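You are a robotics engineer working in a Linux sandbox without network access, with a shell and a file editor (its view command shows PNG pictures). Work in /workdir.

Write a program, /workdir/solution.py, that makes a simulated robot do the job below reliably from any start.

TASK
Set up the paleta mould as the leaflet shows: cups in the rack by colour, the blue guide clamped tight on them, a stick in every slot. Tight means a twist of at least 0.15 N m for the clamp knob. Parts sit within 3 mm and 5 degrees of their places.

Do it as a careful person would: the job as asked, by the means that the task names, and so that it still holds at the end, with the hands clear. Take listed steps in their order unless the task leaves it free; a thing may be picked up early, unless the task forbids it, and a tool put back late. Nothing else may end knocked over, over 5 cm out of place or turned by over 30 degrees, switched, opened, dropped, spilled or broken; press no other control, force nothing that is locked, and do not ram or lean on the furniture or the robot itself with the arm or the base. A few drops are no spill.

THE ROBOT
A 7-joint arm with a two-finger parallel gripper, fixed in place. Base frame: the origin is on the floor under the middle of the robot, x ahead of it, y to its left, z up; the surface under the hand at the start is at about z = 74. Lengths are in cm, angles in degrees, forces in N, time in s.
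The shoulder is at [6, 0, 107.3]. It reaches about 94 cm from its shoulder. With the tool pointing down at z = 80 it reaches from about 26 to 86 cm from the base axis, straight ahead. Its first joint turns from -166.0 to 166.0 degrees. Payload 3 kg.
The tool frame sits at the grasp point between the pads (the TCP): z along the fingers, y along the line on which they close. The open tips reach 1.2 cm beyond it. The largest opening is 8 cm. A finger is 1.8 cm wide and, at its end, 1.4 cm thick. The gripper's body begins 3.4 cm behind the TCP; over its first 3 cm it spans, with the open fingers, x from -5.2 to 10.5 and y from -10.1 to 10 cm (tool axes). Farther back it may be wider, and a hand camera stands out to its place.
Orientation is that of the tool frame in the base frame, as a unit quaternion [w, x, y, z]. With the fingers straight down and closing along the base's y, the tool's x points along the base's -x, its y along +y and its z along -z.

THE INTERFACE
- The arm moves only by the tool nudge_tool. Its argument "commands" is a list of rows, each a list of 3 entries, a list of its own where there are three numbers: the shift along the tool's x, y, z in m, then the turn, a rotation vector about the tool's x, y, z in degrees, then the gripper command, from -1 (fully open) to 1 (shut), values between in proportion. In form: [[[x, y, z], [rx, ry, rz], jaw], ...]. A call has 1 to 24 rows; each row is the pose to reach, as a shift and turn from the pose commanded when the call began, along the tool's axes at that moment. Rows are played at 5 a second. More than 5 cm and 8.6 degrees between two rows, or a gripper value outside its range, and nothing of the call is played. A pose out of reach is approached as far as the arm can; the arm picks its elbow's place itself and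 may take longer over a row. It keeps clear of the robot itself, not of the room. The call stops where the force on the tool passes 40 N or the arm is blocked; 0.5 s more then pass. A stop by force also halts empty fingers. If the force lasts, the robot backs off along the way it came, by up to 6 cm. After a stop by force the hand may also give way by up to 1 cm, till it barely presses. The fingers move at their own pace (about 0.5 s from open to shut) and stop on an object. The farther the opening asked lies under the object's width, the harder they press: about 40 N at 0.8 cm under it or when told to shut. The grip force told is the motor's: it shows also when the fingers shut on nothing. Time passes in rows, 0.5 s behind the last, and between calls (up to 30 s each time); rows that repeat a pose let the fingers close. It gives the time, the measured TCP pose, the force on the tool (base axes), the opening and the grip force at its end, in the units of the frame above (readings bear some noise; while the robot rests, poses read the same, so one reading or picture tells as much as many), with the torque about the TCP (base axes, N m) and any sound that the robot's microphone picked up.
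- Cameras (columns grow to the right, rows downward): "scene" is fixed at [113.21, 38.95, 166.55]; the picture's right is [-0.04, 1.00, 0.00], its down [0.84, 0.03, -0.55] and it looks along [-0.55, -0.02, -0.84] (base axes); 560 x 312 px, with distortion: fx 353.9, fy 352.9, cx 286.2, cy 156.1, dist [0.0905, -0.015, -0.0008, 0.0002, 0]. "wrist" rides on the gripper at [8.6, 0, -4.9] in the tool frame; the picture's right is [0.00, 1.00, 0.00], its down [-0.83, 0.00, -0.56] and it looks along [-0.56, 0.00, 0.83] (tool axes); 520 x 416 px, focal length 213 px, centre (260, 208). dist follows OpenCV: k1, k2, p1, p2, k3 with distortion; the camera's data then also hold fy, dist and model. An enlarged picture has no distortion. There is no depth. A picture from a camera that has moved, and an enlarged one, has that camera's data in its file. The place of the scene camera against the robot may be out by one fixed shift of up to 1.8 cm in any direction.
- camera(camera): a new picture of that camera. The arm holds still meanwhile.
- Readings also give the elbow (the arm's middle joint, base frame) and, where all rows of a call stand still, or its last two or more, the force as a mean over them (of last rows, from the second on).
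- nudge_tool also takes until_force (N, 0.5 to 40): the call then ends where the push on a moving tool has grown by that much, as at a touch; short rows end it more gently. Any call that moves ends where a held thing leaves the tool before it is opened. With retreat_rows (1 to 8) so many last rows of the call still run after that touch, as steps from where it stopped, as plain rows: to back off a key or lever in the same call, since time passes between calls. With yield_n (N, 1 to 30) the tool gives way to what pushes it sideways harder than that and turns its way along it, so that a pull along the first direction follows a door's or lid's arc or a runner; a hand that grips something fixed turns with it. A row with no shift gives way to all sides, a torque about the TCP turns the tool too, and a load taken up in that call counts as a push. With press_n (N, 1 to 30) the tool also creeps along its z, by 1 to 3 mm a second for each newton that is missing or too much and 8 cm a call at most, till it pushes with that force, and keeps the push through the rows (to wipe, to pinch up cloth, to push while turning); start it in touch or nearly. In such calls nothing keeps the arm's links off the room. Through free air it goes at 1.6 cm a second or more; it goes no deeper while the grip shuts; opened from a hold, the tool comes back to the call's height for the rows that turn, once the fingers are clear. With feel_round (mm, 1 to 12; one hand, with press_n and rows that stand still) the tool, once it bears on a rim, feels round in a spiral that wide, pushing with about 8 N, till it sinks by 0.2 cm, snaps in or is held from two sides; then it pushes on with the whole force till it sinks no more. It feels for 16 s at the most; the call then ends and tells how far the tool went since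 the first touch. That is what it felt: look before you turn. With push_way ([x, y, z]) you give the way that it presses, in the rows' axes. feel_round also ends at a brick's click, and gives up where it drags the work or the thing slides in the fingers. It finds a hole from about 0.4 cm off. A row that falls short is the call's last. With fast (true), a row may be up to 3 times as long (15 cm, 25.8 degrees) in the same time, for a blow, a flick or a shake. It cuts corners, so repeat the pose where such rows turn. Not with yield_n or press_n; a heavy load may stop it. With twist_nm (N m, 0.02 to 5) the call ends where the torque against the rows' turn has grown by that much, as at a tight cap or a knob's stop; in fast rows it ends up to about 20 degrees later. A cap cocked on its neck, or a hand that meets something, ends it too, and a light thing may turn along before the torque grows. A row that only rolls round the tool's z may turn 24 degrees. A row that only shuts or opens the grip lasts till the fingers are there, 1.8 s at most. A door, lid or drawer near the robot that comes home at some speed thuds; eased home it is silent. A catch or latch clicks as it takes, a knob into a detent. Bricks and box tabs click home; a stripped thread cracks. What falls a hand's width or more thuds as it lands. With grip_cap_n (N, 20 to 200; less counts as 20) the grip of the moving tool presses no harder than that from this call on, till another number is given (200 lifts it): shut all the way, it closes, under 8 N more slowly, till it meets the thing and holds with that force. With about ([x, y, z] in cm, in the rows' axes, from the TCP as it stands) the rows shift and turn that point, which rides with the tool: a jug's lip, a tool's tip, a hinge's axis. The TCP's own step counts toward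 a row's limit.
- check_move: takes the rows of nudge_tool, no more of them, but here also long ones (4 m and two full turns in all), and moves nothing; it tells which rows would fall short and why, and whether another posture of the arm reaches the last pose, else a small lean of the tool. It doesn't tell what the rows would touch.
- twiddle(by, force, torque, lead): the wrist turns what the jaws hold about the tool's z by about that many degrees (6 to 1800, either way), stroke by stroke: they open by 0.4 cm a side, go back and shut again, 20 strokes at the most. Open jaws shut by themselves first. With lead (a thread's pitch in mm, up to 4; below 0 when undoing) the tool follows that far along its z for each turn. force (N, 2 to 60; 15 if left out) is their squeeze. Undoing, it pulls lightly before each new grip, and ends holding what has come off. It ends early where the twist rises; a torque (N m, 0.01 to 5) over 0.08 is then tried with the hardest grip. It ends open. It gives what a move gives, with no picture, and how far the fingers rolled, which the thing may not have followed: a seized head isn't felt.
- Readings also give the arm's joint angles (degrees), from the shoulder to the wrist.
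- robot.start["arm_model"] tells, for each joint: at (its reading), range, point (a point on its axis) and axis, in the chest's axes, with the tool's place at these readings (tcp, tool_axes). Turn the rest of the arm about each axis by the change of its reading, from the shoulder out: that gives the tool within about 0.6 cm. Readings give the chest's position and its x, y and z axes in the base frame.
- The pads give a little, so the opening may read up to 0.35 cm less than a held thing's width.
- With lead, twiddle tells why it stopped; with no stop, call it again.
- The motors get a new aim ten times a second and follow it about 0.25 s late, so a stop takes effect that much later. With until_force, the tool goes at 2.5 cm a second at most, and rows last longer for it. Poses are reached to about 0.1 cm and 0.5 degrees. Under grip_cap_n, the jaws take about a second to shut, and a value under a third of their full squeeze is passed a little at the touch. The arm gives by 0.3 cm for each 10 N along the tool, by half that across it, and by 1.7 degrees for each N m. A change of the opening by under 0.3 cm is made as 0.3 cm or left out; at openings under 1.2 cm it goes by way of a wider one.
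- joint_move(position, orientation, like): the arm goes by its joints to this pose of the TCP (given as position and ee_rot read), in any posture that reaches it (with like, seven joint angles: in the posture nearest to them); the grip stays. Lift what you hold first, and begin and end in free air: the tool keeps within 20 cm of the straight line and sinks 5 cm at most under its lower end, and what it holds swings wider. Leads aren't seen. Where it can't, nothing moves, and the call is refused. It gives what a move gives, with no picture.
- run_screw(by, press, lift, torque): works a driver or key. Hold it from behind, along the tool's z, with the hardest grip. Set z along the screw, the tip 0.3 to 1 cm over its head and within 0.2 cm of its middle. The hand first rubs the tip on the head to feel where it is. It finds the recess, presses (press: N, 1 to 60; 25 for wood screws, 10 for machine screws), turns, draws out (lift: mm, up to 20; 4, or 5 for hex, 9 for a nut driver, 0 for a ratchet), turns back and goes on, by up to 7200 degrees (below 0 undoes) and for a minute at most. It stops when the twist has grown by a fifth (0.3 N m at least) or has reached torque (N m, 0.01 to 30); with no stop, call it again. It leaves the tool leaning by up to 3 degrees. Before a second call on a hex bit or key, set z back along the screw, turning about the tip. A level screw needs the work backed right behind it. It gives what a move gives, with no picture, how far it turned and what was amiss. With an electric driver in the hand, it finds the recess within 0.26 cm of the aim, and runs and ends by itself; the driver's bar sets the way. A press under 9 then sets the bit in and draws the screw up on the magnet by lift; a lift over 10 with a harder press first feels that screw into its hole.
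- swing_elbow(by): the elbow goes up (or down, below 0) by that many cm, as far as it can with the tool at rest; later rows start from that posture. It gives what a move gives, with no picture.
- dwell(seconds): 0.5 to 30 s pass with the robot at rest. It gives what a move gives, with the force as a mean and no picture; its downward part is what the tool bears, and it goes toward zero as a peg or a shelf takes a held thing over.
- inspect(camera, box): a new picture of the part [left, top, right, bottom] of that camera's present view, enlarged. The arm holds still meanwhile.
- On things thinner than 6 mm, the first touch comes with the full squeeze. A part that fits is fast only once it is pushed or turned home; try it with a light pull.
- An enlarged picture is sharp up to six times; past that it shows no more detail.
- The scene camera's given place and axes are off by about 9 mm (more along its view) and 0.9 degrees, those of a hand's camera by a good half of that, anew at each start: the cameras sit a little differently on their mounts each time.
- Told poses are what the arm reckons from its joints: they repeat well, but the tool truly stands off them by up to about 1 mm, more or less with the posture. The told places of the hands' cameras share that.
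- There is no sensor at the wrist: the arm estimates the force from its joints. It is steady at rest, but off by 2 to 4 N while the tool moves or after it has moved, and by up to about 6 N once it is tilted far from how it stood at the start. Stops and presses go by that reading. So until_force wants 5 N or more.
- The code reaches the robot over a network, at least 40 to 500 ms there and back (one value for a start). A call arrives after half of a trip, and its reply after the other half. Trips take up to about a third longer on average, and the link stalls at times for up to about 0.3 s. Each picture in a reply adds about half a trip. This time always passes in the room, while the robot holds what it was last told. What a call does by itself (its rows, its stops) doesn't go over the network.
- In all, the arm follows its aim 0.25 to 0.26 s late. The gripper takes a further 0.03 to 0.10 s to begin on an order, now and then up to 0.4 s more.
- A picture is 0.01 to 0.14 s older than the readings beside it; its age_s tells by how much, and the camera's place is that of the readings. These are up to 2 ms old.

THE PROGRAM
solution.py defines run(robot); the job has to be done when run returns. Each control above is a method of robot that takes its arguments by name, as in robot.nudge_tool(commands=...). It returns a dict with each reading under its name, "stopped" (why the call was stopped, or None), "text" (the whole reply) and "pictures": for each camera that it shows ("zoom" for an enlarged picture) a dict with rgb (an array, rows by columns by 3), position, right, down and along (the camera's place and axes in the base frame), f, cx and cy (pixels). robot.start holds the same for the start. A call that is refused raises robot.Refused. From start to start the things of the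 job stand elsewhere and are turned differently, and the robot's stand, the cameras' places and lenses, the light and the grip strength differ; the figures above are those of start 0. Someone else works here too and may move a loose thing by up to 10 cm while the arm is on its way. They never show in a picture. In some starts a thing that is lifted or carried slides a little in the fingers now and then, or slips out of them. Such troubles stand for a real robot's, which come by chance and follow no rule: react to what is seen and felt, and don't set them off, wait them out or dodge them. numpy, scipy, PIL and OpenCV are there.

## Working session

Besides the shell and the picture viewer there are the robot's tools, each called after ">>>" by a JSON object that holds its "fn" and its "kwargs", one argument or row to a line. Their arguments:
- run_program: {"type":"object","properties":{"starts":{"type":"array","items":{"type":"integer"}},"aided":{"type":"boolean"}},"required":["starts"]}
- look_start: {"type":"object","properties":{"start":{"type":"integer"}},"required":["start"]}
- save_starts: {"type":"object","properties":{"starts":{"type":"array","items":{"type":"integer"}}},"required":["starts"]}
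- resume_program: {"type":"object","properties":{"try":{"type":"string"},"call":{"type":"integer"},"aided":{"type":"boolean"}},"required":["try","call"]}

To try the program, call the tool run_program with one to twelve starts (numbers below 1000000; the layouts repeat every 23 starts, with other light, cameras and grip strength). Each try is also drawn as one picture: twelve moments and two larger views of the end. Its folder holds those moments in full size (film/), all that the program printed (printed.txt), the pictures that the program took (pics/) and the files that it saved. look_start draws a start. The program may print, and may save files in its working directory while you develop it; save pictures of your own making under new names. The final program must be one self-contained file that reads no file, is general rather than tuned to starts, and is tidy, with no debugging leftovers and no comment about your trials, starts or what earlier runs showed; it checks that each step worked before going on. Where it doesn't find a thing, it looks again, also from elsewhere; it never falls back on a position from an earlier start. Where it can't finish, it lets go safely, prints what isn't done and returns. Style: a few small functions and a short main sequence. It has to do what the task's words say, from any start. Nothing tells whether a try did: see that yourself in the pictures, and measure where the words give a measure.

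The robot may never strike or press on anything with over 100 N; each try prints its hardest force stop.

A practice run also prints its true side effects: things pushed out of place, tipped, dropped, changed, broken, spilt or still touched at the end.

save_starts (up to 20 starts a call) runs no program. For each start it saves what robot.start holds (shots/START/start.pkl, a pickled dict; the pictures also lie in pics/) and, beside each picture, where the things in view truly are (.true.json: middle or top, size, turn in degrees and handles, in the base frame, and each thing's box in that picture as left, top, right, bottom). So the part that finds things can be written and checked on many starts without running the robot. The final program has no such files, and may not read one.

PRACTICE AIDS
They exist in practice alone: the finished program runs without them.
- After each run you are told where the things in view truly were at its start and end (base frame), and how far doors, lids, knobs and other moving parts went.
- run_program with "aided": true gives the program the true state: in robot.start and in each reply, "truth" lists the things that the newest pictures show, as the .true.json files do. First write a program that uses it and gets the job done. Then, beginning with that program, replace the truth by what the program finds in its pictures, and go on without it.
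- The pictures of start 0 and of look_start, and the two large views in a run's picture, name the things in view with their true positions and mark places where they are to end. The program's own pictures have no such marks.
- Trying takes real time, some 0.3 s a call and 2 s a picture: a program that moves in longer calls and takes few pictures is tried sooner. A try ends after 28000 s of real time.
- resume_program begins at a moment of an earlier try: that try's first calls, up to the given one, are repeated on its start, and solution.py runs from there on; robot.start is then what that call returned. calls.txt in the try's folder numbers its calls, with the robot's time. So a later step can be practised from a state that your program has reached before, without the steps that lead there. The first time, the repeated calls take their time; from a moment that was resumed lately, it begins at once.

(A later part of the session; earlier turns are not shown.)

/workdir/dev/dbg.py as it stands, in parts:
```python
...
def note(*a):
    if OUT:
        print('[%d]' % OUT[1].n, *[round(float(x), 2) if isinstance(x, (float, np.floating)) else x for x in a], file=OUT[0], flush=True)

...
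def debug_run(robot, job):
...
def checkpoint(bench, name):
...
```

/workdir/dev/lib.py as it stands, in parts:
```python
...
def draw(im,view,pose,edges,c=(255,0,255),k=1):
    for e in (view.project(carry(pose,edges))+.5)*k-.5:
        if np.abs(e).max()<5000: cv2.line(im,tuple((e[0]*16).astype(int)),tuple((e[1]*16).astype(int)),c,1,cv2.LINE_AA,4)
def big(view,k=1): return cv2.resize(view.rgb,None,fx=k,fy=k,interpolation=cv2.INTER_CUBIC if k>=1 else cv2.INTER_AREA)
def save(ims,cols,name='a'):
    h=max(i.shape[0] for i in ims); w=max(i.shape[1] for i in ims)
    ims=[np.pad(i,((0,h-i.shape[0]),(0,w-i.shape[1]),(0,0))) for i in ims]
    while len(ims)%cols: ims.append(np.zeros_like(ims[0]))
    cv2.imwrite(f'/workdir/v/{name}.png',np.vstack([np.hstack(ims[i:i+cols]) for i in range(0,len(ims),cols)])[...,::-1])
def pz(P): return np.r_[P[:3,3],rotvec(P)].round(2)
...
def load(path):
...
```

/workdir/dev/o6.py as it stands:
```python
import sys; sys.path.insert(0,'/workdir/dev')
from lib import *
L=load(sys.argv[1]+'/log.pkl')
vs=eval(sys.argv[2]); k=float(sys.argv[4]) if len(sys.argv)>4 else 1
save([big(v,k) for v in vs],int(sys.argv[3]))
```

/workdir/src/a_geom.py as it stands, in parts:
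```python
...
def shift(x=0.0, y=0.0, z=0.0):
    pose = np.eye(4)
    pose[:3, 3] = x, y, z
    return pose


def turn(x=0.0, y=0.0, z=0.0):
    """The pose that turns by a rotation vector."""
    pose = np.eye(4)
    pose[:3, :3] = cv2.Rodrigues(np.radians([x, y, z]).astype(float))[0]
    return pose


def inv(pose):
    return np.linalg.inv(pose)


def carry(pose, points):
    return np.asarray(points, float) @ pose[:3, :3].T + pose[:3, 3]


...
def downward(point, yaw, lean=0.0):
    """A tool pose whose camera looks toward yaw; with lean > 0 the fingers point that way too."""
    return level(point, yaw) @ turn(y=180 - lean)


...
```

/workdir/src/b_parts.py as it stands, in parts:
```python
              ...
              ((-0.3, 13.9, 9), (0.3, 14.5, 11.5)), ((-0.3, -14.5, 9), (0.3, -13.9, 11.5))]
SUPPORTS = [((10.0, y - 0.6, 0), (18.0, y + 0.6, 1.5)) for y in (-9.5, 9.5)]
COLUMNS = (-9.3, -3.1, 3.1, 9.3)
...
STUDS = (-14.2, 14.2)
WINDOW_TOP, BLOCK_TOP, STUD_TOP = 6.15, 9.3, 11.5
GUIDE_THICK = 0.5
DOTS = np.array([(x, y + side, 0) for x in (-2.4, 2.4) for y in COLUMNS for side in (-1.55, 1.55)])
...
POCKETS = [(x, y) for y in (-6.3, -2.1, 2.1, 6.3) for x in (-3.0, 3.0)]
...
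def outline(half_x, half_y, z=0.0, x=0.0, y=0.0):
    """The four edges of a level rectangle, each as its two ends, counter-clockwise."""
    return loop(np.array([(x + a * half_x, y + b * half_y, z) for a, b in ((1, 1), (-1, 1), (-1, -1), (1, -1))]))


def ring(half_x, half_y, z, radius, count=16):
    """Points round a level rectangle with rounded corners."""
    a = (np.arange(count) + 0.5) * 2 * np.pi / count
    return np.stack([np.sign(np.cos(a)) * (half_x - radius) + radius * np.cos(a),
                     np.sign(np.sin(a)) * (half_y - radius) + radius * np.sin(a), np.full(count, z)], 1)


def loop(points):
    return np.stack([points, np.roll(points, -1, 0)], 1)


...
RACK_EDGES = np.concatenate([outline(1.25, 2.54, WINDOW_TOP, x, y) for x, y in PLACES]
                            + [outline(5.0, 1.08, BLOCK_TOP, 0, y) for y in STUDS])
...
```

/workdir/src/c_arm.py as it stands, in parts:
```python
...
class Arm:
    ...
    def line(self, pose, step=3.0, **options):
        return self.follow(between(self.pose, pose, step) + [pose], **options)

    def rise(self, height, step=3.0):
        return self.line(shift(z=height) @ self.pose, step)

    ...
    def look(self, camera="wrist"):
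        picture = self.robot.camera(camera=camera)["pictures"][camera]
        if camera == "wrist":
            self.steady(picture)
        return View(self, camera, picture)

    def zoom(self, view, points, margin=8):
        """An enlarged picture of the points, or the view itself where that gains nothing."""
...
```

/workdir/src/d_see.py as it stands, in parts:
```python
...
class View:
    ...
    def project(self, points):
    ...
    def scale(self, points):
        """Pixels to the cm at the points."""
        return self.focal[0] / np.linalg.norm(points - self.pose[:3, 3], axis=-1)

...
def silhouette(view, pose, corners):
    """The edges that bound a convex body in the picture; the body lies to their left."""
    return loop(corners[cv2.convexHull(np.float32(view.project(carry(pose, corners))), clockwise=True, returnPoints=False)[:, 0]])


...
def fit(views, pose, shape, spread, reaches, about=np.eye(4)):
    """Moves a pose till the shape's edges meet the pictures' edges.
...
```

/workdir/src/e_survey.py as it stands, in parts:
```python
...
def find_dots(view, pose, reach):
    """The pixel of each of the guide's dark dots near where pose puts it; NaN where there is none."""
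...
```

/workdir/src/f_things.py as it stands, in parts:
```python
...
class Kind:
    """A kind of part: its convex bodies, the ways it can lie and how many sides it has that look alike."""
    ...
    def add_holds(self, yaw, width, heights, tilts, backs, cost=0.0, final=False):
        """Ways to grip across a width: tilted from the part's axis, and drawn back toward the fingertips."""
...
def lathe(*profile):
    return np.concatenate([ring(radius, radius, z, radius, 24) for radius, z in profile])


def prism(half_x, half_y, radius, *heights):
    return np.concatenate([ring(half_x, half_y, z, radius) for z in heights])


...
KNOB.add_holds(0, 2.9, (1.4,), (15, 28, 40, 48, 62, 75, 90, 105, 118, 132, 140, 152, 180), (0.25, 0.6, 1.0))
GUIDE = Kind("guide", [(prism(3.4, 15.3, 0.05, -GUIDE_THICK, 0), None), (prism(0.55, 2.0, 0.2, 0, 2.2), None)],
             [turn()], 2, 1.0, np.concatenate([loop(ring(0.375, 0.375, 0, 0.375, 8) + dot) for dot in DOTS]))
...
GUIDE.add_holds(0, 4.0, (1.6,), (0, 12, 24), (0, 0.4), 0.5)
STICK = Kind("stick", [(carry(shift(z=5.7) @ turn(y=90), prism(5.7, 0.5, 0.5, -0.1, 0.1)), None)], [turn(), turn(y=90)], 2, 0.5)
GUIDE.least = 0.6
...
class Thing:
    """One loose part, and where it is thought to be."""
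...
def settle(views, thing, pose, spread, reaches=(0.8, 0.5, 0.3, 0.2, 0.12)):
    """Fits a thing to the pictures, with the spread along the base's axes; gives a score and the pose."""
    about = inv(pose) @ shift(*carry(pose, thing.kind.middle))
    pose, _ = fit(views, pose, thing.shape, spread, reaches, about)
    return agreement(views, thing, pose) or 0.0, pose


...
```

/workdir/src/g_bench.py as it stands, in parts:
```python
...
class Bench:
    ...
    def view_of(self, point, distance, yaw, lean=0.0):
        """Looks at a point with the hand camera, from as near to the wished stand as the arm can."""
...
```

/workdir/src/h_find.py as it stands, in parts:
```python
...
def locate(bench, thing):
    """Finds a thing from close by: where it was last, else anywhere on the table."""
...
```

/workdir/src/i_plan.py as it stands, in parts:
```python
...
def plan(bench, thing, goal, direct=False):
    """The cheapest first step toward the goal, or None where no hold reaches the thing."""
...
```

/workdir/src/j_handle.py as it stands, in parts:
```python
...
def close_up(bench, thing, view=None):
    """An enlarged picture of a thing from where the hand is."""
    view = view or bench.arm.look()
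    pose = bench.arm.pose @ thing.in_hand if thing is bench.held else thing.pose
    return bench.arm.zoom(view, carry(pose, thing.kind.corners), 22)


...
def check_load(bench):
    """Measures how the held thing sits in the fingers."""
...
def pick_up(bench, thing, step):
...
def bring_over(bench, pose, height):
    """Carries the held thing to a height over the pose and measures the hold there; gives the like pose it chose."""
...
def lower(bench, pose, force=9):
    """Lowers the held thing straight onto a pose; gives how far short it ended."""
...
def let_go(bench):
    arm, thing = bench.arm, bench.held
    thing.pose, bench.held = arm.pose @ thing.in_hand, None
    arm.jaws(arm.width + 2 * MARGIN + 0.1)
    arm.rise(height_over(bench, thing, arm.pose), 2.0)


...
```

View /workdir/v/a.png

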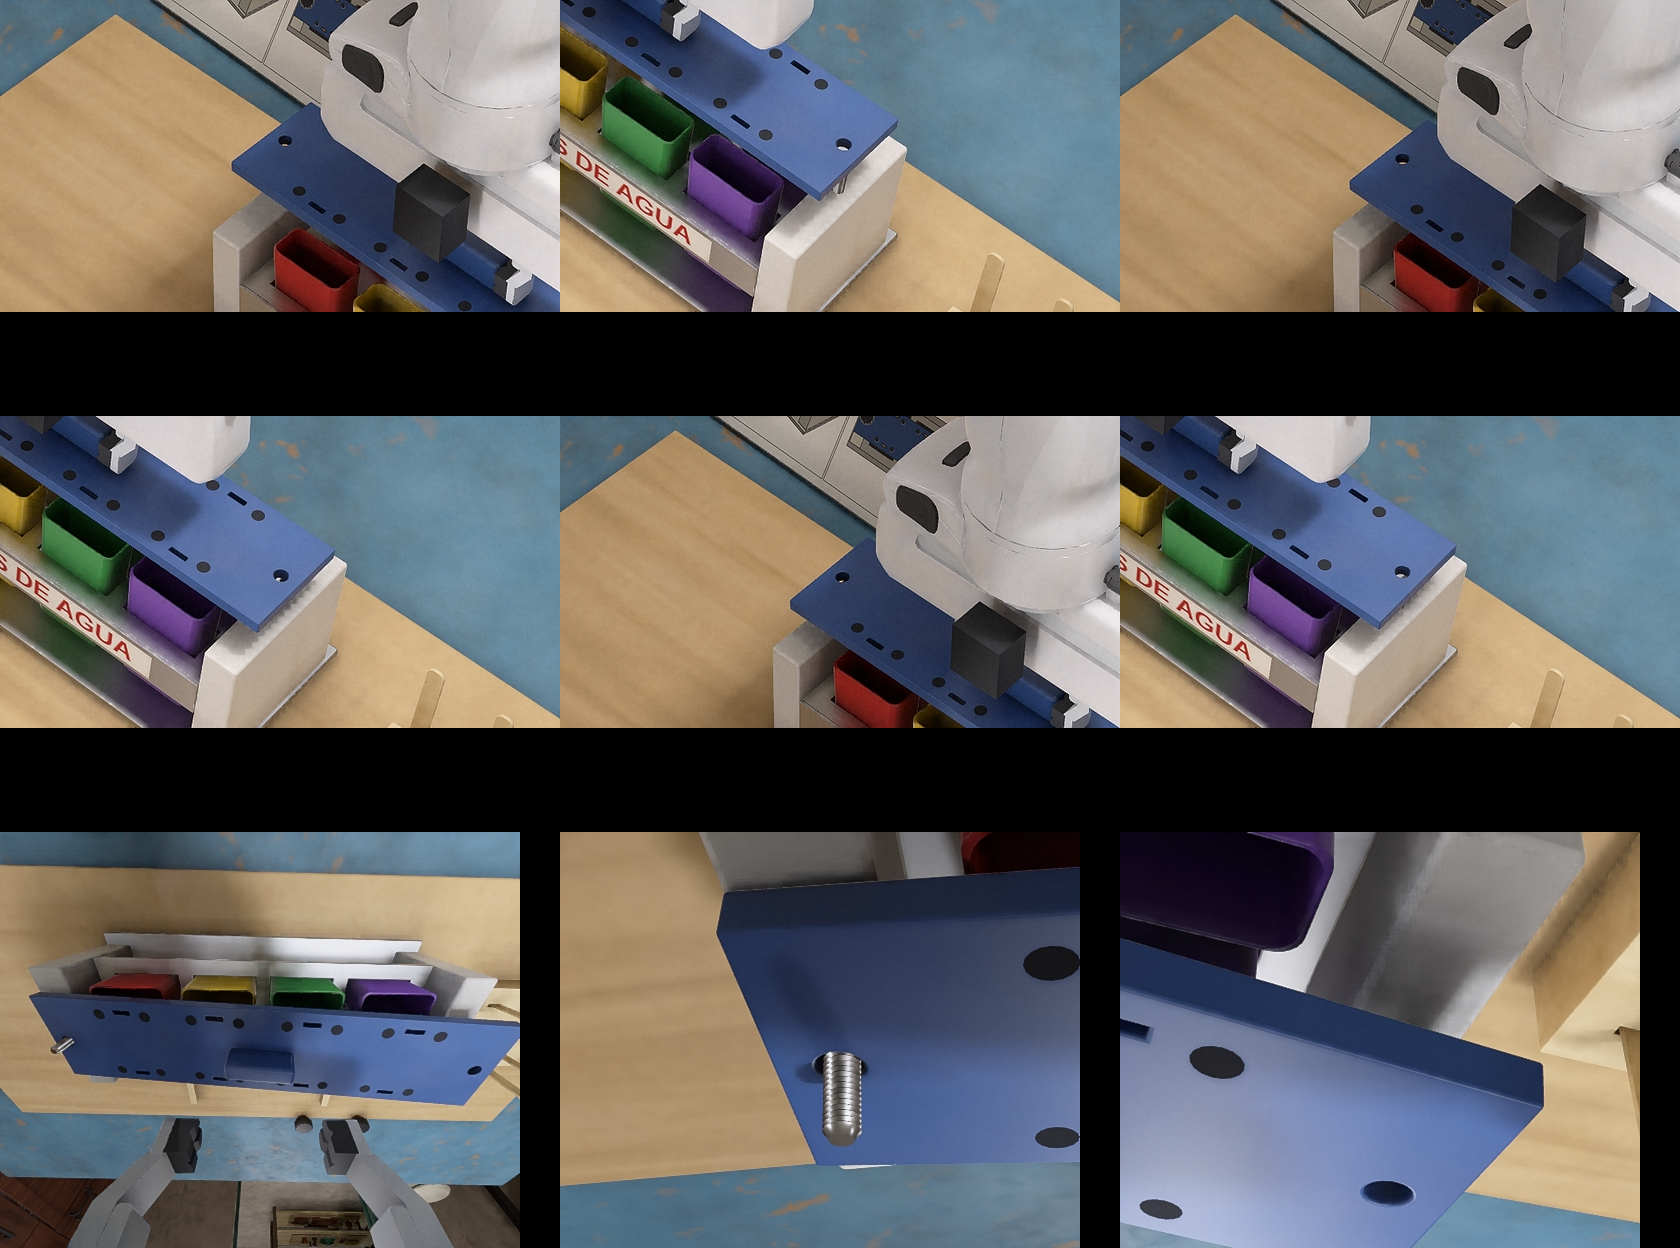

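```bash
cd /workdir && cat > dev/o7.py <<'E'
import sys; sys.path.insert(0,'/workdir/dev')
from lib import *
L=load('runs/012_start1/log.pkl')
print(pz(L['rack']), pz(L['guide']), pz(inv(L['rack'])@L['guide']), pz(L['skew']['wrist']))
def crop(v,pose,pt,edges,half=1.6,S=360):
    c=v.project(carry(pose,pt)); k=S/(2*half*v.scale(carry(pose,pt)))
    M=np.array([[k,0,S/2-k*c[0]],[0,k,S/2-k*c[1]]])
    im=cv2.warpAffine(v.rgb,M,(S,S),flags=cv2.INTER_CUBIC)
    for e in (v.project(carry(pose,edges))-c)*k+S/2:
        cv2.line(im,tuple((e[0]*16).astype(int)),tuple((e[1]*16).astype(int)),(255,0,255),1,cv2.LINE_AA,4)
    return im
if __name__=='__main__':
  ims=[]
  for y in STUDS:
    for v in L['wide'][:4]:
        E=np.concatenate([loop(ring(.4,.4,0,.4)+(0,y,0)),outline(3.4,15.3),outline(3.4,15.3,-.8)])
        ims.append(crop(v,L['guide'],(0,y,0),E,4))
  for y in STUDS:
    for v in L['close'][:4]:
        E=np.concatenate([loop(ring(.3,.3,z,.3)+(0,y,0)) for z in (9.3,11.5)]+[RACK_EDGES])
        ims.append(crop(v,L['rack'],(0,y,10.4),E,2))
  save(ims,4)
E
python3 dev/o7.py
```

```text
[56.93  3.89 75.08  0.    0.   -0.03] [70.92  3.89 77.08  0.    0.   -0.01] [13.99  0.    2.    0.    0.    0.02] [-0.14 -0.48 -0.42  0.16  0.19 -0.62]
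```

View /workdir/v/a.png

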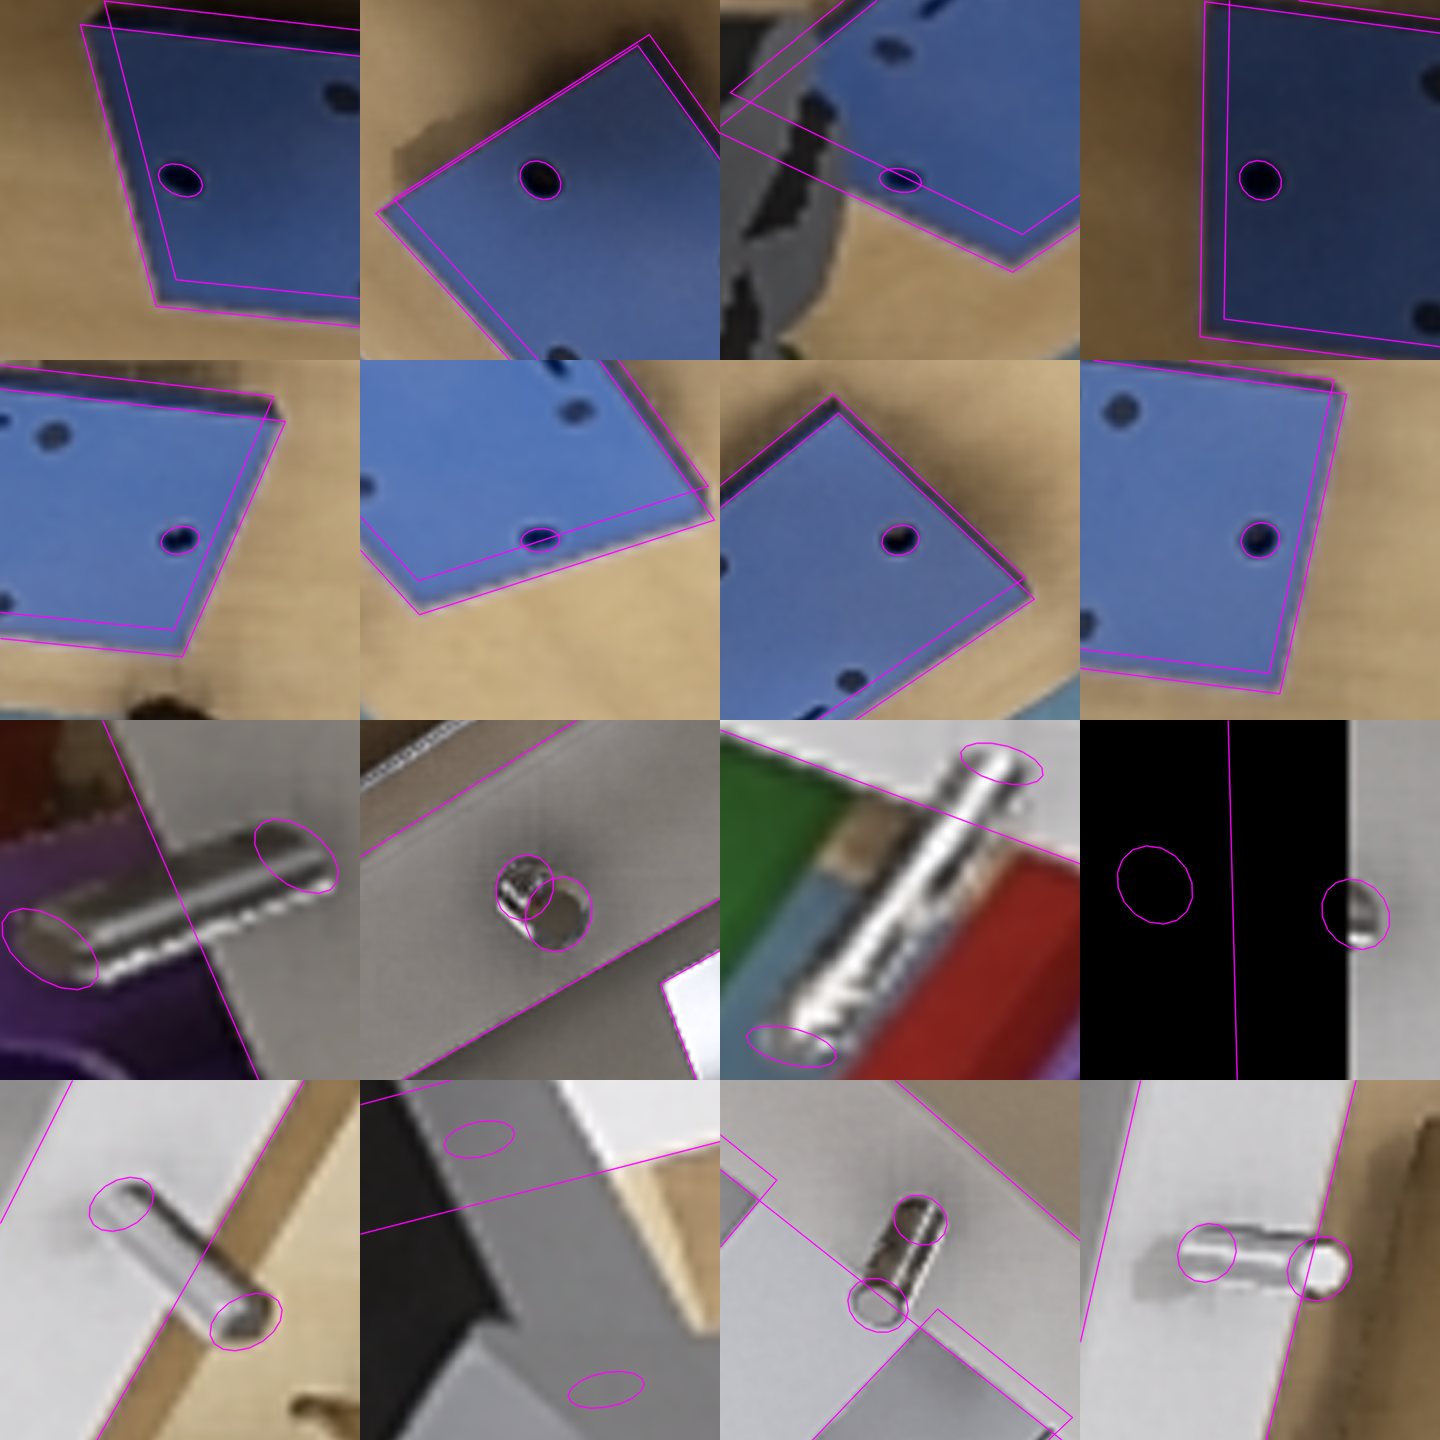

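```bash
cd /workdir && sed -i 's/^GUIDE_THICK = 0.5/GUIDE_THICK = 0.8/; s/(18.0, y + 0.6, 1.5)/(18.0, y + 0.6, 1.2)/' src/b_parts.py && sed -i 's/prism(0.55, 2.0, 0.2, 0, 2.2)/prism(0.55, 2.2, 0.2, 0, 2.2)/' src/f_things.py && cat > dev/o8.py <<'E'
import sys; sys.path.insert(0,'/workdir/dev')
from lib import *
L=load('runs/013_start1/log.pkl')
g=Thing(GUIDE,'blue')
print(len(GUIDE.holds),[(pz(h.pose),h.final) for h in GUIDE.holds])
ims=[]
for v in L['loads']:
    guess=v.tool@inv(downward((0,0,1.6),0))
    d=find_dots(v,guess,.5)
    def miss(x): return np.nan_to_num((v.project(carry(guess@shift(*x[:3])@turn(*x[3:]),DOTS))-d)).ravel()
    r=least_squares(miss,np.zeros(6),loss='soft_l1'); P=guess@shift(*r.x[:3])@turn(*r.x[3:])
    print(np.isfinite(d[:,0]).sum(), r.x, np.abs(r.fun).max(), pz(inv(L['rack'])@P), inv(L['rack'])[:3]@P@np.array([[0,-14.2,-.8,1],[0,14.2,-.8,1]]).T[:,0], inv(L['rack'])[:3]@P@[0,14.2,-.8,1])
    pose, share = fit([v], guess, g.shape, (0.5, 0.05, 0.5, 1, 6, 1), (0.7, 0.4, 0.25, 0.15, 0.1), inv(guess) @ v.tool)
    print('   fit',pz(inv(guess)@pose),share)
    im=big(v,1.6); draw(im,v,P,np.concatenate([GUIDE.marks,outline(3.4,15.3),outline(3.4,15.3,-.8),outline(.55,2.2,2.2)]),k=1.6); ims.append(im)
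save(ims,2)
E
python3 dev/o8.py
```

```text
11 [(array([   0.  ,    0.  ,    1.5 , -127.28,  127.28,    0.  ]), True), (array([  0. ,   0. ,   1.6,   0. , 180. ,   0. ]), False), (array([ -0.,   0.,   2.,   0., 180.,   0.]), False), (array([  0. ,   0. ,   1.6,   0. , 168. ,   0. ]), False), (array([   0. ,    0. ,    1.6,   -0. , -168. ,   -0. ]), False), (array([ -0.08,   0.  ,   1.99,   0.  , 168.  ,   0.  ]), False), (array([   0.08,    0.  ,    1.99,   -0.  , -168.  ,   -0.  ]), False), (array([  0. ,   0. ,   1.6,   0. , 156. ,   0. ]), False), (array([   0. ,    0. ,    1.6,   -0. , -156. ,   -0. ]), False), (array([ -0.16,   0.  ,   1.97,   0.  , 156.  ,   0.  ]), False), (array([   0.16,    0.  ,    1.97,   -0.  , -156.  ,   -0.  ]), False)]
10 [-0.05 -0.01  0.01  0.17 -0.07  0.02] 0.2277684695025073 [ 14.01  -0.11   5.03   0.25  -0.06 179.94] [14.02 14.09  4.24] [ 13.99 -14.31   4.22]
   fit [-0.05 -0.01  0.01  0.16  0.19  0.04] 0.7902219
10 [-0.06 -0.02  0.01  0.15  0.    0.04] 0.4419131573248478 [ 0.15 -0.05 13.69 -0.09 -0.09 -0.28] [  0.09 -14.26  12.91] [ 0.22 14.14 12.87]
   fit [-0.06 -0.02 -0.01  0.17  0.51  0.03] 0.70910656
10 [-0.06 -0.02  0.01  0.17 -0.01  0.01] 0.2017389539611827 [ 0.29 -0.02 12.43 -0.05  0.62 -0.28] [  0.21 -14.22  11.65] [ 0.35 14.18 11.62]
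   fit [-0.06 -0.02 -0.01  0.19  0.48 -0.01] 0.69626546
10 [-0.08  0.    0.07  1.    0.99 -0.33] 0.24147164461493276 [ 0.17 -0.07 12.35  0.77  1.92 -0.05] [  0.12 -14.25  11.37] [ 0.16 14.14 11.74]
   fit [-0.09  0.01  0.05  1.    1.44 -0.36] 0.6906951
```

View /workdir/v/a.png

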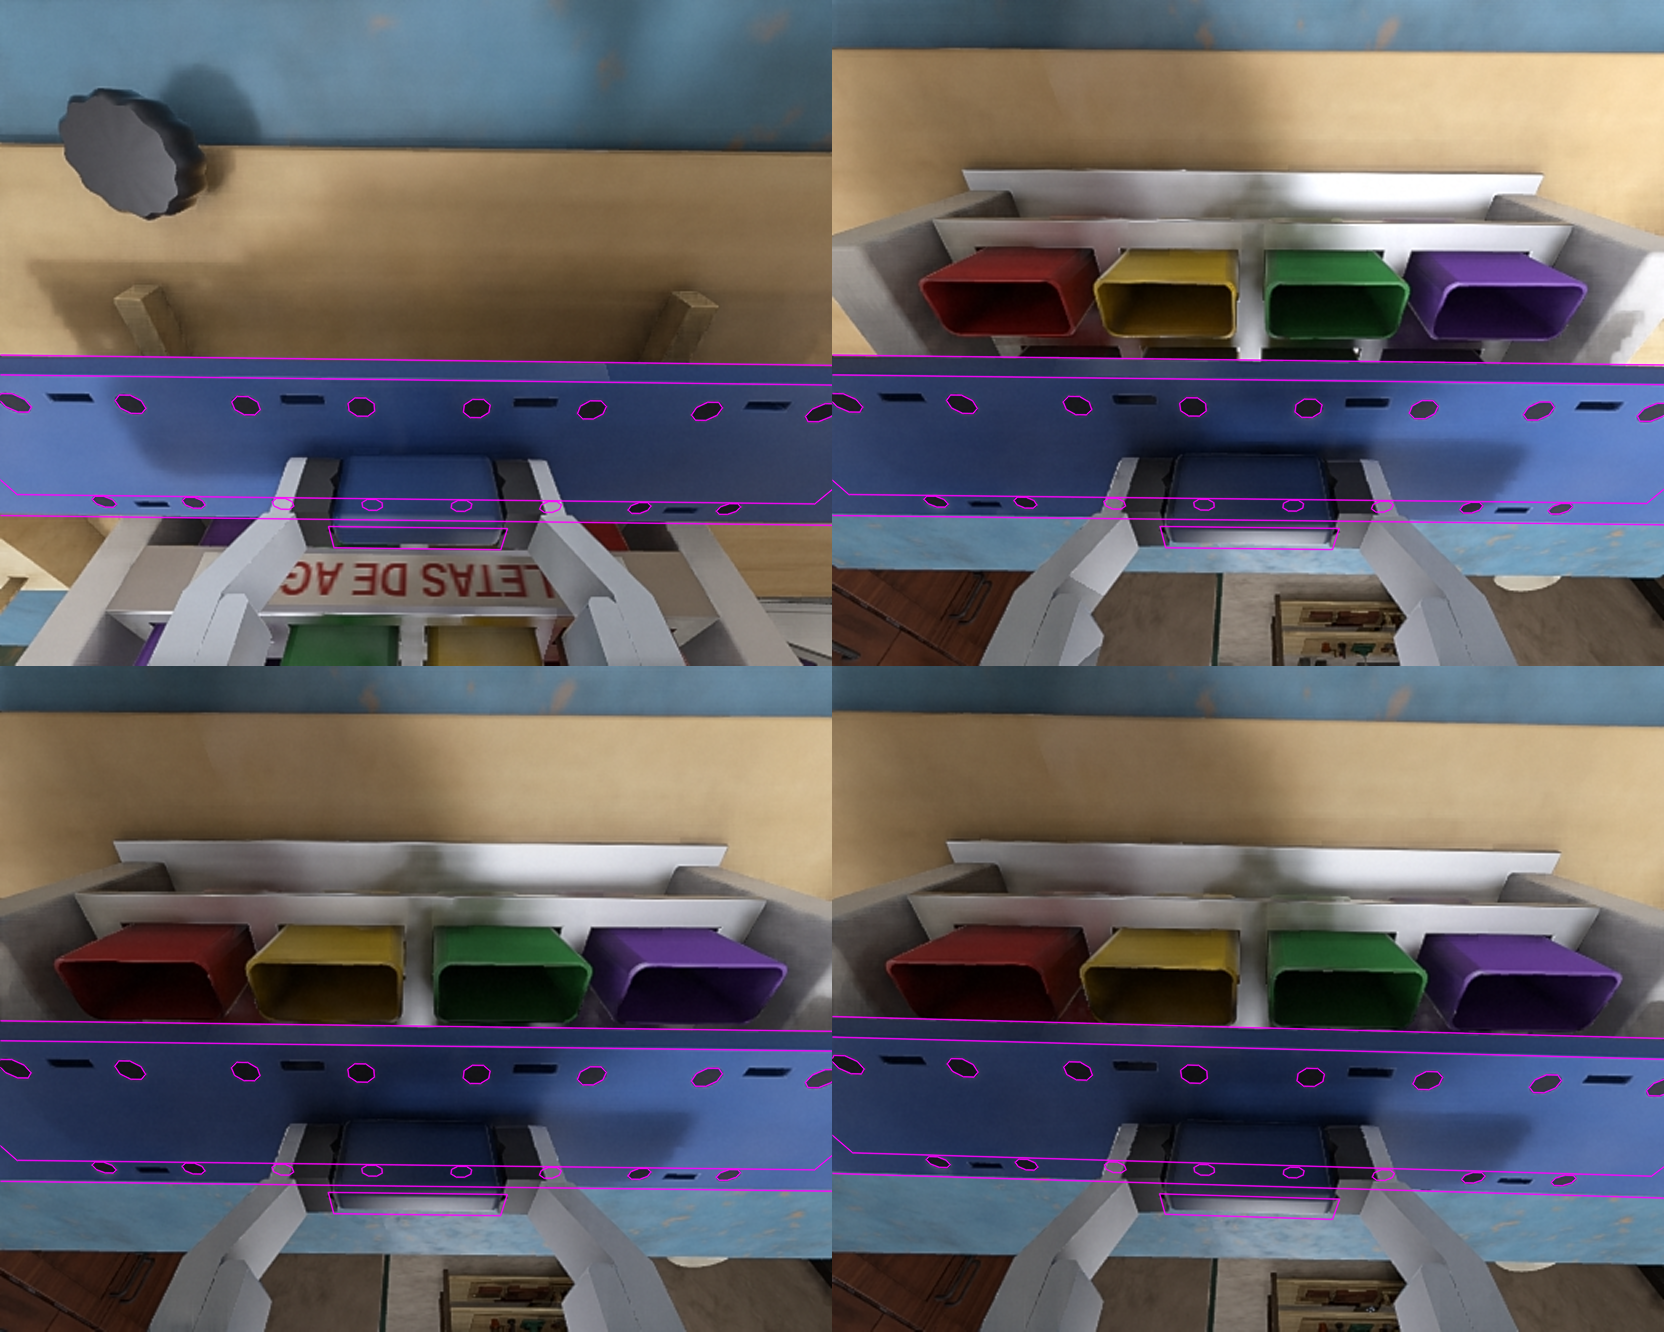

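```bash
cd /workdir && python3 - <<'E'
import re
s=open('src/f_things.py').read()
a=s.index('GUIDE = Kind('); b=s.index('STICK = Kind(')
s=s[:a]+'''GUIDE = Kind("guide", [(prism(3.4, 15.3, 0.05, -GUIDE_THICK, 0), None), (prism(0.55, 2.2, 0.2, 0, 2.2), None)],
             [turn()], 1, 1.0, np.concatenate([loop(ring(0.385, 0.385, 0, 0.385, 10) + dot) for dot in DOTS]))
for yaw in (0, 180):
    GUIDE.add_holds(yaw, 4.4, (1.5,), (0, 12, 24), (0,), final=True)
'''+s[b:]
open('src/f_things.py','w').write(s)
E
cat > dev/t5.py <<'E'

def stud(y): return lathe((0.3, BLOCK_TOP), (0.3, STUD_TOP - 0.1), (0.2, STUD_TOP)) + (0, y, 0)

def sight_rack(bench):
    arm = bench.arm
    view = arm.look()
    views = [arm.zoom(view, carry(bench.rack, outline(5, 1.1, BLOCK_TOP, 0, y)), 15) for y in STUDS]
    bench.log.setdefault('shots', []).extend(views)
    shape = lambda view, pose: [(silhouette(view, pose, stud(y)), 'any') for y in STUDS] + [(RACK_EDGES[-8:], 'any')]
    pose, share = fit(views, bench.rack, shape, (0.1, 0.1, 0, 0, 0, 0.2), (0.2, 0.12, 0.08))
    note('sight', share, pz(inv(bench.rack) @ pose))
    return pose

def say(r):
    note(r['text'][:600].replace('\n', ' | '))
    return r

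def job(bench):
    arm = bench.arm
    guide = bench.things[0]
    goal = bench.rack @ shift(z=BLOCK_TOP + GUIDE_THICK)
    step = plan(bench, guide, goal)
    note(step.cost, pz(step.hold.pose))
    pick_up(bench, guide, step)
    goal = bring_over(bench, goal, 13)
    sight_rack(bench)
    arm.line(shift(z=3) @ goal @ inv(guide.in_hand))
    check_load(bench)
    short = lower(bench, goal)
    check_load(bench)
    let_go(bench)
    vs = [close_up(bench, guide)]
    bench.log['shots'] += vs
    score, pose = settle(vs, guide, goal, (.3, .3, .5, 1, 1, 1))
    note('guide', score, pz(inv(goal) @ pose))
    guide.pose, guide.done = goal, True
    checkpoint(bench, 'guide')
    knob = bench.things[-1]
    locate(bench, knob)
    goal = bench.rack @ shift(0, -14.2, STUD_TOP)
    step = plan(bench, knob, goal)
    note(step.cost, pz(step.hold.pose), step.stop is goal)
    pick_up(bench, knob, step)
    goal = bring_over(bench, goal, 2)
    bench.log['shots'].append(arm.zoom(arm.look(), carry(goal, [(-2, -2, -2), (2, 2, 4)])))
    lower(bench, goal @ shift(z=-1.4), 6)
    check_load(bench)
    note('z', pz(inv(goal) @ arm.pose @ knob.in_hand))
    for k in range(5):
        say(arm.note(arm.robot.twiddle(by=720 if k == 0 else 1800, lead=1.0, torque=0.25)))
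        note('z', pz(inv(goal) @ arm.pose @ knob.in_hand), arm.width)
        bench.log['shots'].append(arm.zoom(arm.look(), carry(goal, [(-2, -2, -2), (2, 2, 3)])))

def run(robot):
    debug_run(robot, job)
E
dev/mk t5 runs/012_start1/cups.cp
```

```text
call 219
```

>>> {"fn": "resume_program", "kwargs": {
  "try": "012_start1",
  "call": 219
}}

```text
start 1: the program ran to its end; ended at 545 s after 66 calls; force stops 0; side effects: none; picture: runs/014_start1/film.png
truly, at the start (base frame, cm): red paleta cup middle [60.7, -22.5, 79.6], turned -31.0 degrees; paleta stick middle [62.3, 27.5, 80.9], turned 90.0 degrees; red paleta cup middle [73.0, -34.9, 79.6], turned -136.0 degrees; paleta stick middle [56.3, 27.5, 80.9], turned 90.0 degrees; yellow paleta cup middle [49.6, -17.8, 79.6], turned -135.0 degrees; paleta stick middle [62.3, 31.7, 80.9], turned 90.0 degrees; yellow paleta cup middle [67.9, -17.8, 79.6], turned 161.0 degrees; paleta stick middle [56.3, 31.7, 80.9], turned 90.0 degrees; green paleta cup middle [74.1, -22.7, 79.6], turned 99.0 degrees; paleta stick middle [62.3, 35.9, 80.9], turned 90.0 degrees; green paleta cup middle [54.6, -29.5, 79.6], turned -178.0 degrees; paleta stick middle [56.3, 35.9, 80.9], turned 90.0 degrees; purple paleta cup middle [60.5, -15.5, 79.6], turned 90.0 degrees; paleta stick middle [62.3, 40.1, 80.9], turned 90.0 degrees; purple paleta cup middle [60.4, -32.4, 79.6], turned 90.0 degrees; paleta stick middle [56.3, 40.1, 80.9], turned 90.0 degrees
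truly, at the end (base frame, cm): red paleta cup middle [54.3, -5.4, 80.1], turned 90.0 degrees; paleta stick middle [62.3, 27.5, 80.9], turned 90.0 degrees; red paleta cup middle [59.5, -5.4, 80.1], turned -90.0 degrees; paleta stick middle [56.3, 27.5, 80.9], turned 90.0 degrees; yellow paleta cup middle [54.3, 0.8, 80.1], turned -91.0 degrees; paleta stick middle [62.3, 31.7, 80.9], turned 90.0 degrees; yellow paleta cup middle [59.5, 0.8, 80.1], turned -90.0 degrees; paleta stick middle [56.3, 31.7, 80.9], turned 90.0 degrees; green paleta cup middle [59.6, 7.0, 80.1], turned 90.0 degrees; paleta stick middle [62.3, 35.9, 80.9], turned 90.0 degrees; green paleta cup middle [54.3, 7.0, 80.1], turned -90.0 degrees; paleta stick middle [56.3, 35.9, 80.9], turned 90.0 degrees; purple paleta cup middle [59.6, 13.2, 80.1], turned 89.0 degrees; paleta stick middle [62.3, 40.1, 80.9], turned 90.0 degrees; purple paleta cup middle [54.3, 13.3, 80.1], turned -90.0 degrees; paleta stick middle [56.3, 40.1, 80.9], turned 90.0 degrees
```

```bash
cd /workdir && cat runs/014_start1/out.txt && tail -25 runs/014_start1/calls.txt | cut -c1-200 && python3 dev/o6.py runs/014_start1 "L['shots']" 3
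```

```text
[219] 0.2 [   0.     0.     1.5 -180.     0.     0. ]
[223] hover guide 0.65 [ 0.01  0.02 -0.04  0.    0.   -0.01]
[226] grip 4.4 [-0.04 -0.07  0.02 -0.34 -0.23 -0.01]
[228] load guide 0.66 0.75 [ 0.12  0.02  0.04  0.28 -0.76  0.04] 4.4
[230] load guide 0.66 0.74 [-0.02  0.   -0.    0.08 -0.1  -0.15] 4.4
[233] sight 0.53 [ 0.01 -0.01  0.    0.    0.   -0.07]
[235] load guide 0.66 0.72 [ 0.03  0.    0.02 -0.16  0.29  0.13] 4.4
[237] lower False [-0.02  0.02 -0.05  0.09  0.22  0.07] [-1.4 -1.7  4.1]
[238] load guide 0.65 0.7 [ 0.01 -0.    0.   -0.12 -0.16  0.01] 4.4
[241] guide 0.65 [-0.08 -0.11  0.04  0.06 -0.33 -0.05]
[241] CHECKPOINT guide
[251] seek knob 0.89 [21.72 16.62 -0.01  0.    0.   -3.85] [0.68 0.65 0.65 0.72 0.65 0.76 0.68 0.73 0.89 0.79 0.75 0.8  0.8  0.38]
[251] 0.58 [ -0.     0.     1.65   0.   180.     0.  ] True
[255] hover knob 0.89 [ 0.01 -0.04  0.    0.    0.    0.36]
[258] grip 2.65 [ 0.05  0.03 -0.03  0.21  0.08  0.27]
[261] load knob 0.94 0.53 [ 0.08  0.05 -0.   -0.24  0.15  0.01] 2.65
[264] load knob 0.73 0.46 [ 0.01  0.01 -0.01  0.62 -0.63  0.  ] 2.65
[268] lower True [-0.02  0.05 -0.67 -0.05  0.2  -0.04] [ 1.  -0.5  2.1]
[270] load knob 0.62 0.46 [-0.03 -0.05  0.03 -1.08  0.94 -0.  ] 2.65
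[270] z [-0.01 -0.03 -0.7  -1.21  1.11  0.05]
[271] t: 419.2 | position: [56.9, -10.26, 87.37] | ee_rot: [-0.01, 0.002, 1.0, 0.001] | force: [-0.2, 1.0, 1.4] | mean force: [-0.24, 1.16, 1.41] | wrist_torque: [-0.26, 0.05, 0.15] | width: 4.16 | grip_force: 0.0 | joint angles: [9.9, 15.1, -20.7, 132.7, 9.3, 34.6, -17.7] | elbow: [22.0, -0.18, 135.81] | chest position: [0.0, 0.01, 107.29] | chest axes: [[1.0, 0.0, 0.0], [0.0, 1.0, 0.0], [0.0, 0.0, 1.0]] | fingers rolled: 720.0 | strokes: 6
[271] z [-0.02  0.01 -0.84 -1.43  1.36 -0.2 ] 4.16
[274] t: 480.4 | position: [57.01, -10.25, 87.1] | ee_rot: [-0.008, 0.969, 0.247, -0.008] | force: [0.5, -1.2, -0.1] | mean force: [0.38, -1.21, 0.33] | wrist_torque: [-0.04, 0.2, 0.1] | width: 4.16 | grip_force: 0.0 | joint angles: [40.5, 23.5, -50.7, 131.2, 30.4, 38.7, 118.6] | elbow: [23.4, 6.5, 134.19] | chest position: [0.0, 0.01, 107.29] | chest axes: [[1.0, 0.0, 0.0], [0.0, 1.0, 0.0], [0.0, 0.0, 1.0]] | fingers rolled: 1050.0 | strokes: 7
[274] z [  -0.05    0.05   -1.11   -1.38    1.08 -151.37] 4.16
[277] t: 523.0 | position: [56.85, -10.3, 87.07] | ee_rot: [-0.01, -0.261, 0.965, 0.003] | force: [0.6, -0.8, -0.5] | mean force: [0.57, -0.74, -0.49] | wrist_torque: [0.09, 0.13, 0.0] | width: 4.16 | grip_force: 0.0 | joint angles: [4.9, 15.0, -15.8, 132.8, 6.9, 34.0, -46.6] | elbow: [22.01, -0.9, 135.79] | chest position: [0.0, 0.01, 107.29] | chest axes: [[1.0, 0.0, 0.0], [0.0, 1.0, 0.0], [0.0, 0.0, 1.0]] | fingers rolled: 403.0 | strokes: 5 | stopped: the twist at the wrist rose to the torque asked for
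[277] z [-0.04 -0.03 -1.14 -1.38  1.34 30.3 ] 4.16
[280] t: 533.8 | position: [56.88, -10.28, 87.07] | ee_rot: [-0.009, -0.255, 0.967, -0.001] | force: [1.3, -0.7, 0.5] | mean force: [1.27, -0.66, 0.46] | wrist_torque: [0.02, 0.2, 0.09] | width: 4.16 | grip_force: 0.1 | joint angles: [5.0, 15.0, -15.8, 133.0, 6.4, 33.6, -45.2] | elbow: [22.01, -0.9, 135.79] | chest position: [0.0, 0.01, 107.29] | chest axes: [[1.0, 0.0, 0.0], [0.0, 1.0, 0.0], [0.0, 0.0, 1.0]] | fingers rolled: 1.0 | strokes: 2 | stopped: the twist at the wrist rose to the torque asked for
[280] z [-0.02  0.   -1.14 -1.62  0.93 29.58] 4.16
[283] t: 545.0 | position: [56.9, -10.27, 87.06] | ee_rot: [-0.009, -0.229, 0.973, -0.002] | force: [0.9, 0.0, 1.8] | mean force: [0.91, -0.07, 1.79] | wrist_torque: [0.07, 0.04, 0.0] | width: 4.16 | grip_force: 0.2 | joint angles: [5.1, 15.0, -16.0, 133.0, 6.3, 33.5, -42.1] | elbow: [21.98, -0.79, 135.81] | chest position: [0.0, 0.01, 107.29] | chest axes: [[1.0, 0.0, 0.0], [0.0, 1.0, 0.0], [0.0, 0.0, 1.0]] | fingers rolled: 1.0 | strokes: 2 | stopped: the twist at the wrist rose to the torque asked for
[283] z [-0.01  0.02 -1.15 -1.69  0.87 26.52] 4.16
[285] END cpu 3.42
261 363.1 s inspect
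262 367.2 s nudge_tool
263 367.3 s camera
264 367.4 s inspect
265 367.7 s camera
266 367.9 s inspect
267 368.9 s nudge_tool
268 371.0 s nudge_tool
269 371.1 s camera
270 371.2 s inspect
271 419.2 s twiddle
272 419.3 s camera
273 419.6 s inspect
274 480.4 s twiddle
275 480.5 s camera
276 480.7 s inspect
277 523.0 s twiddle
278 523.0 s camera
279 523.2 s inspect
280 533.8 s twiddle
281 533.9 s camera
282 534.0 s inspect
283 545.0 s twiddle
284 545.1 s camera
285 545.2 s inspect
```

View /workdir/v/a.png

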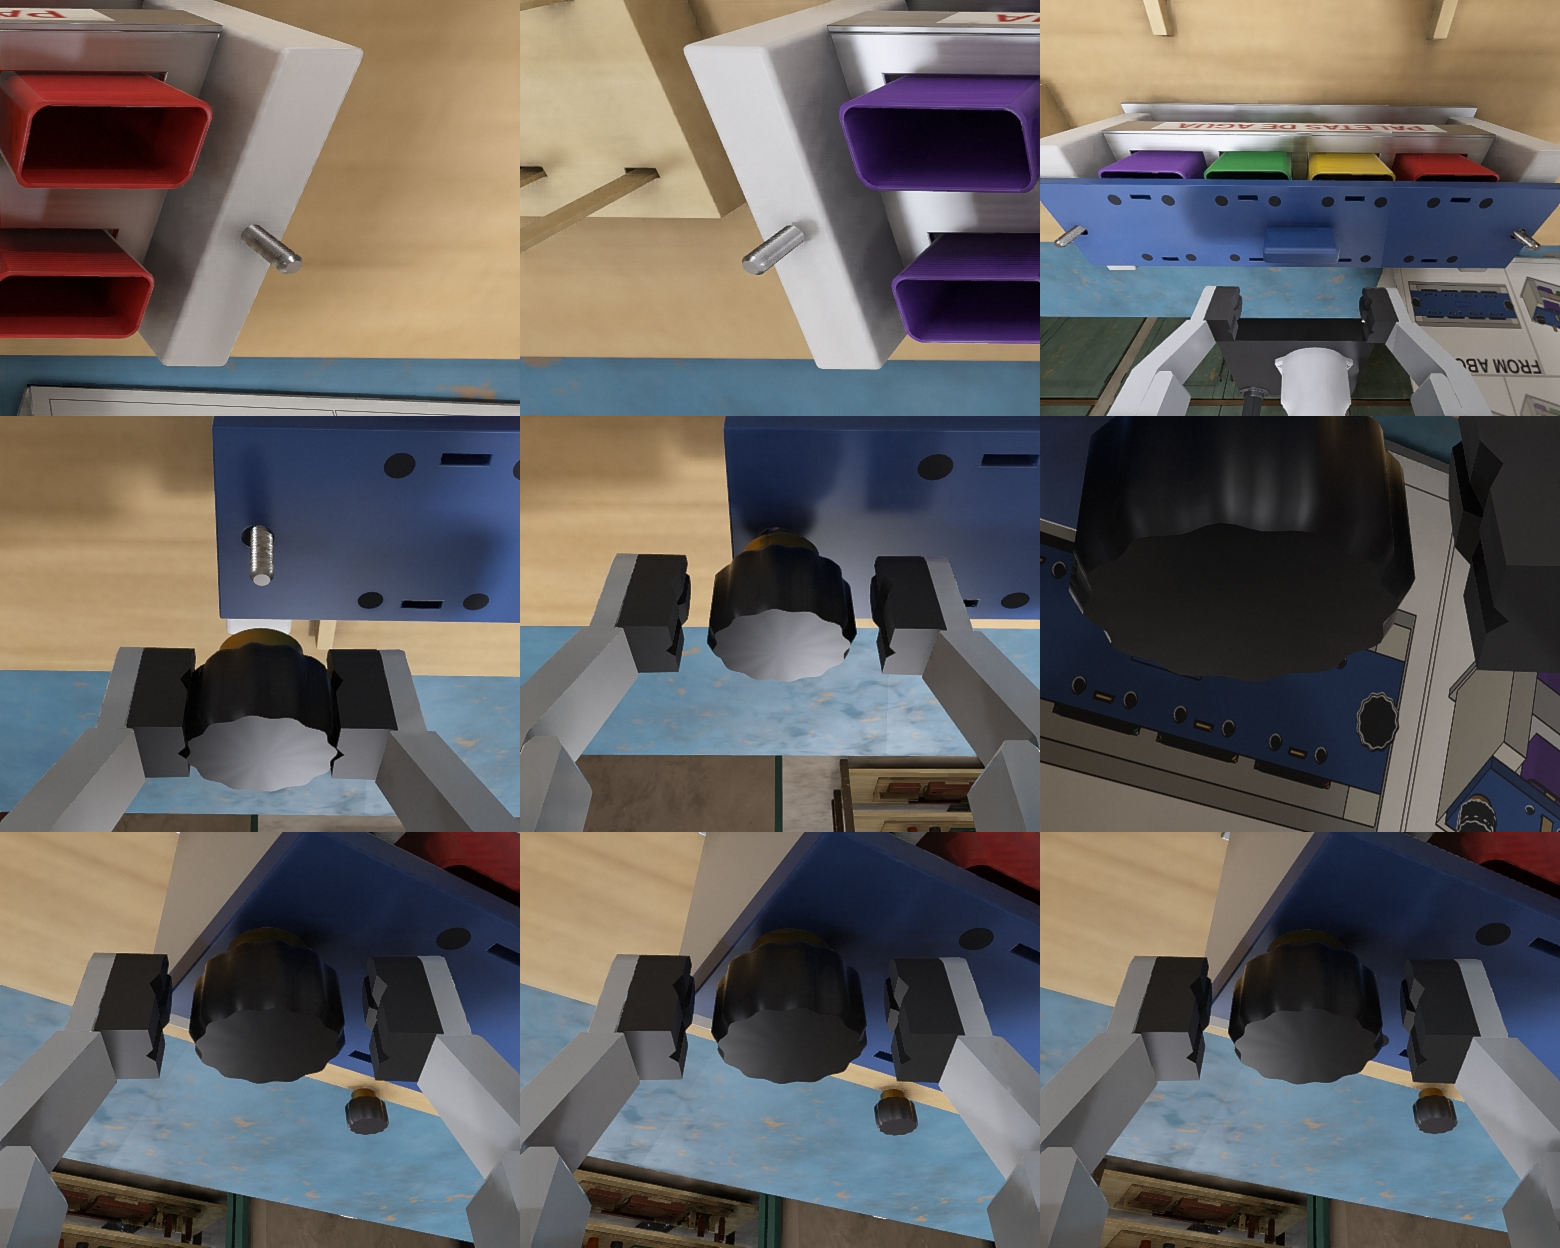

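```bash
cd /workdir && cat > dev/t6.py <<'E'

def say(r):
    note({k: r[k] for k in r if k not in ('pictures', 'text', 'truth', 'chest position', 'chest axes', 'elbow', 'joint angles', 'ee_rot')})
    return r

def job(bench):
    arm = bench.arm
    arm.note(arm.robot.dwell(seconds=0.5))
    arm.opening = arm.width
    r = arm.robot.camera(camera='wrist')
    note([t for t in r['truth'] if 'knob' in str(t) or 'guide' in str(t)])
    for tq in (0.35, 0.5, 0.8, 1.2, 2.0):
        say(arm.note(arm.robot.twiddle(by=120, lead=1.0, torque=tq)))
        r = arm.robot.camera(camera='wrist')
        note([t for t in r['truth'] if 'knob' in str(t)][:1])
    arm.rise(5)
    S = bench.log.setdefault('shots', [])
    pts = carry(bench.holder, [(x, y, z) for x, y in POCKETS for z in (3, 11.5)])
    for yaw, lean in ((-50, 5), (0, 10), (50, 5), (90, 0)):
        v = bench.view_of(carry(bench.holder, (0, 0, 7)), 24, yaw, lean)
        S.append(arm.zoom(v, pts, 12))

def run(robot):
    debug_run(robot, job)
E
dev/mk t6 runs/014_start1/guide.cp
```

```text
call 241
```

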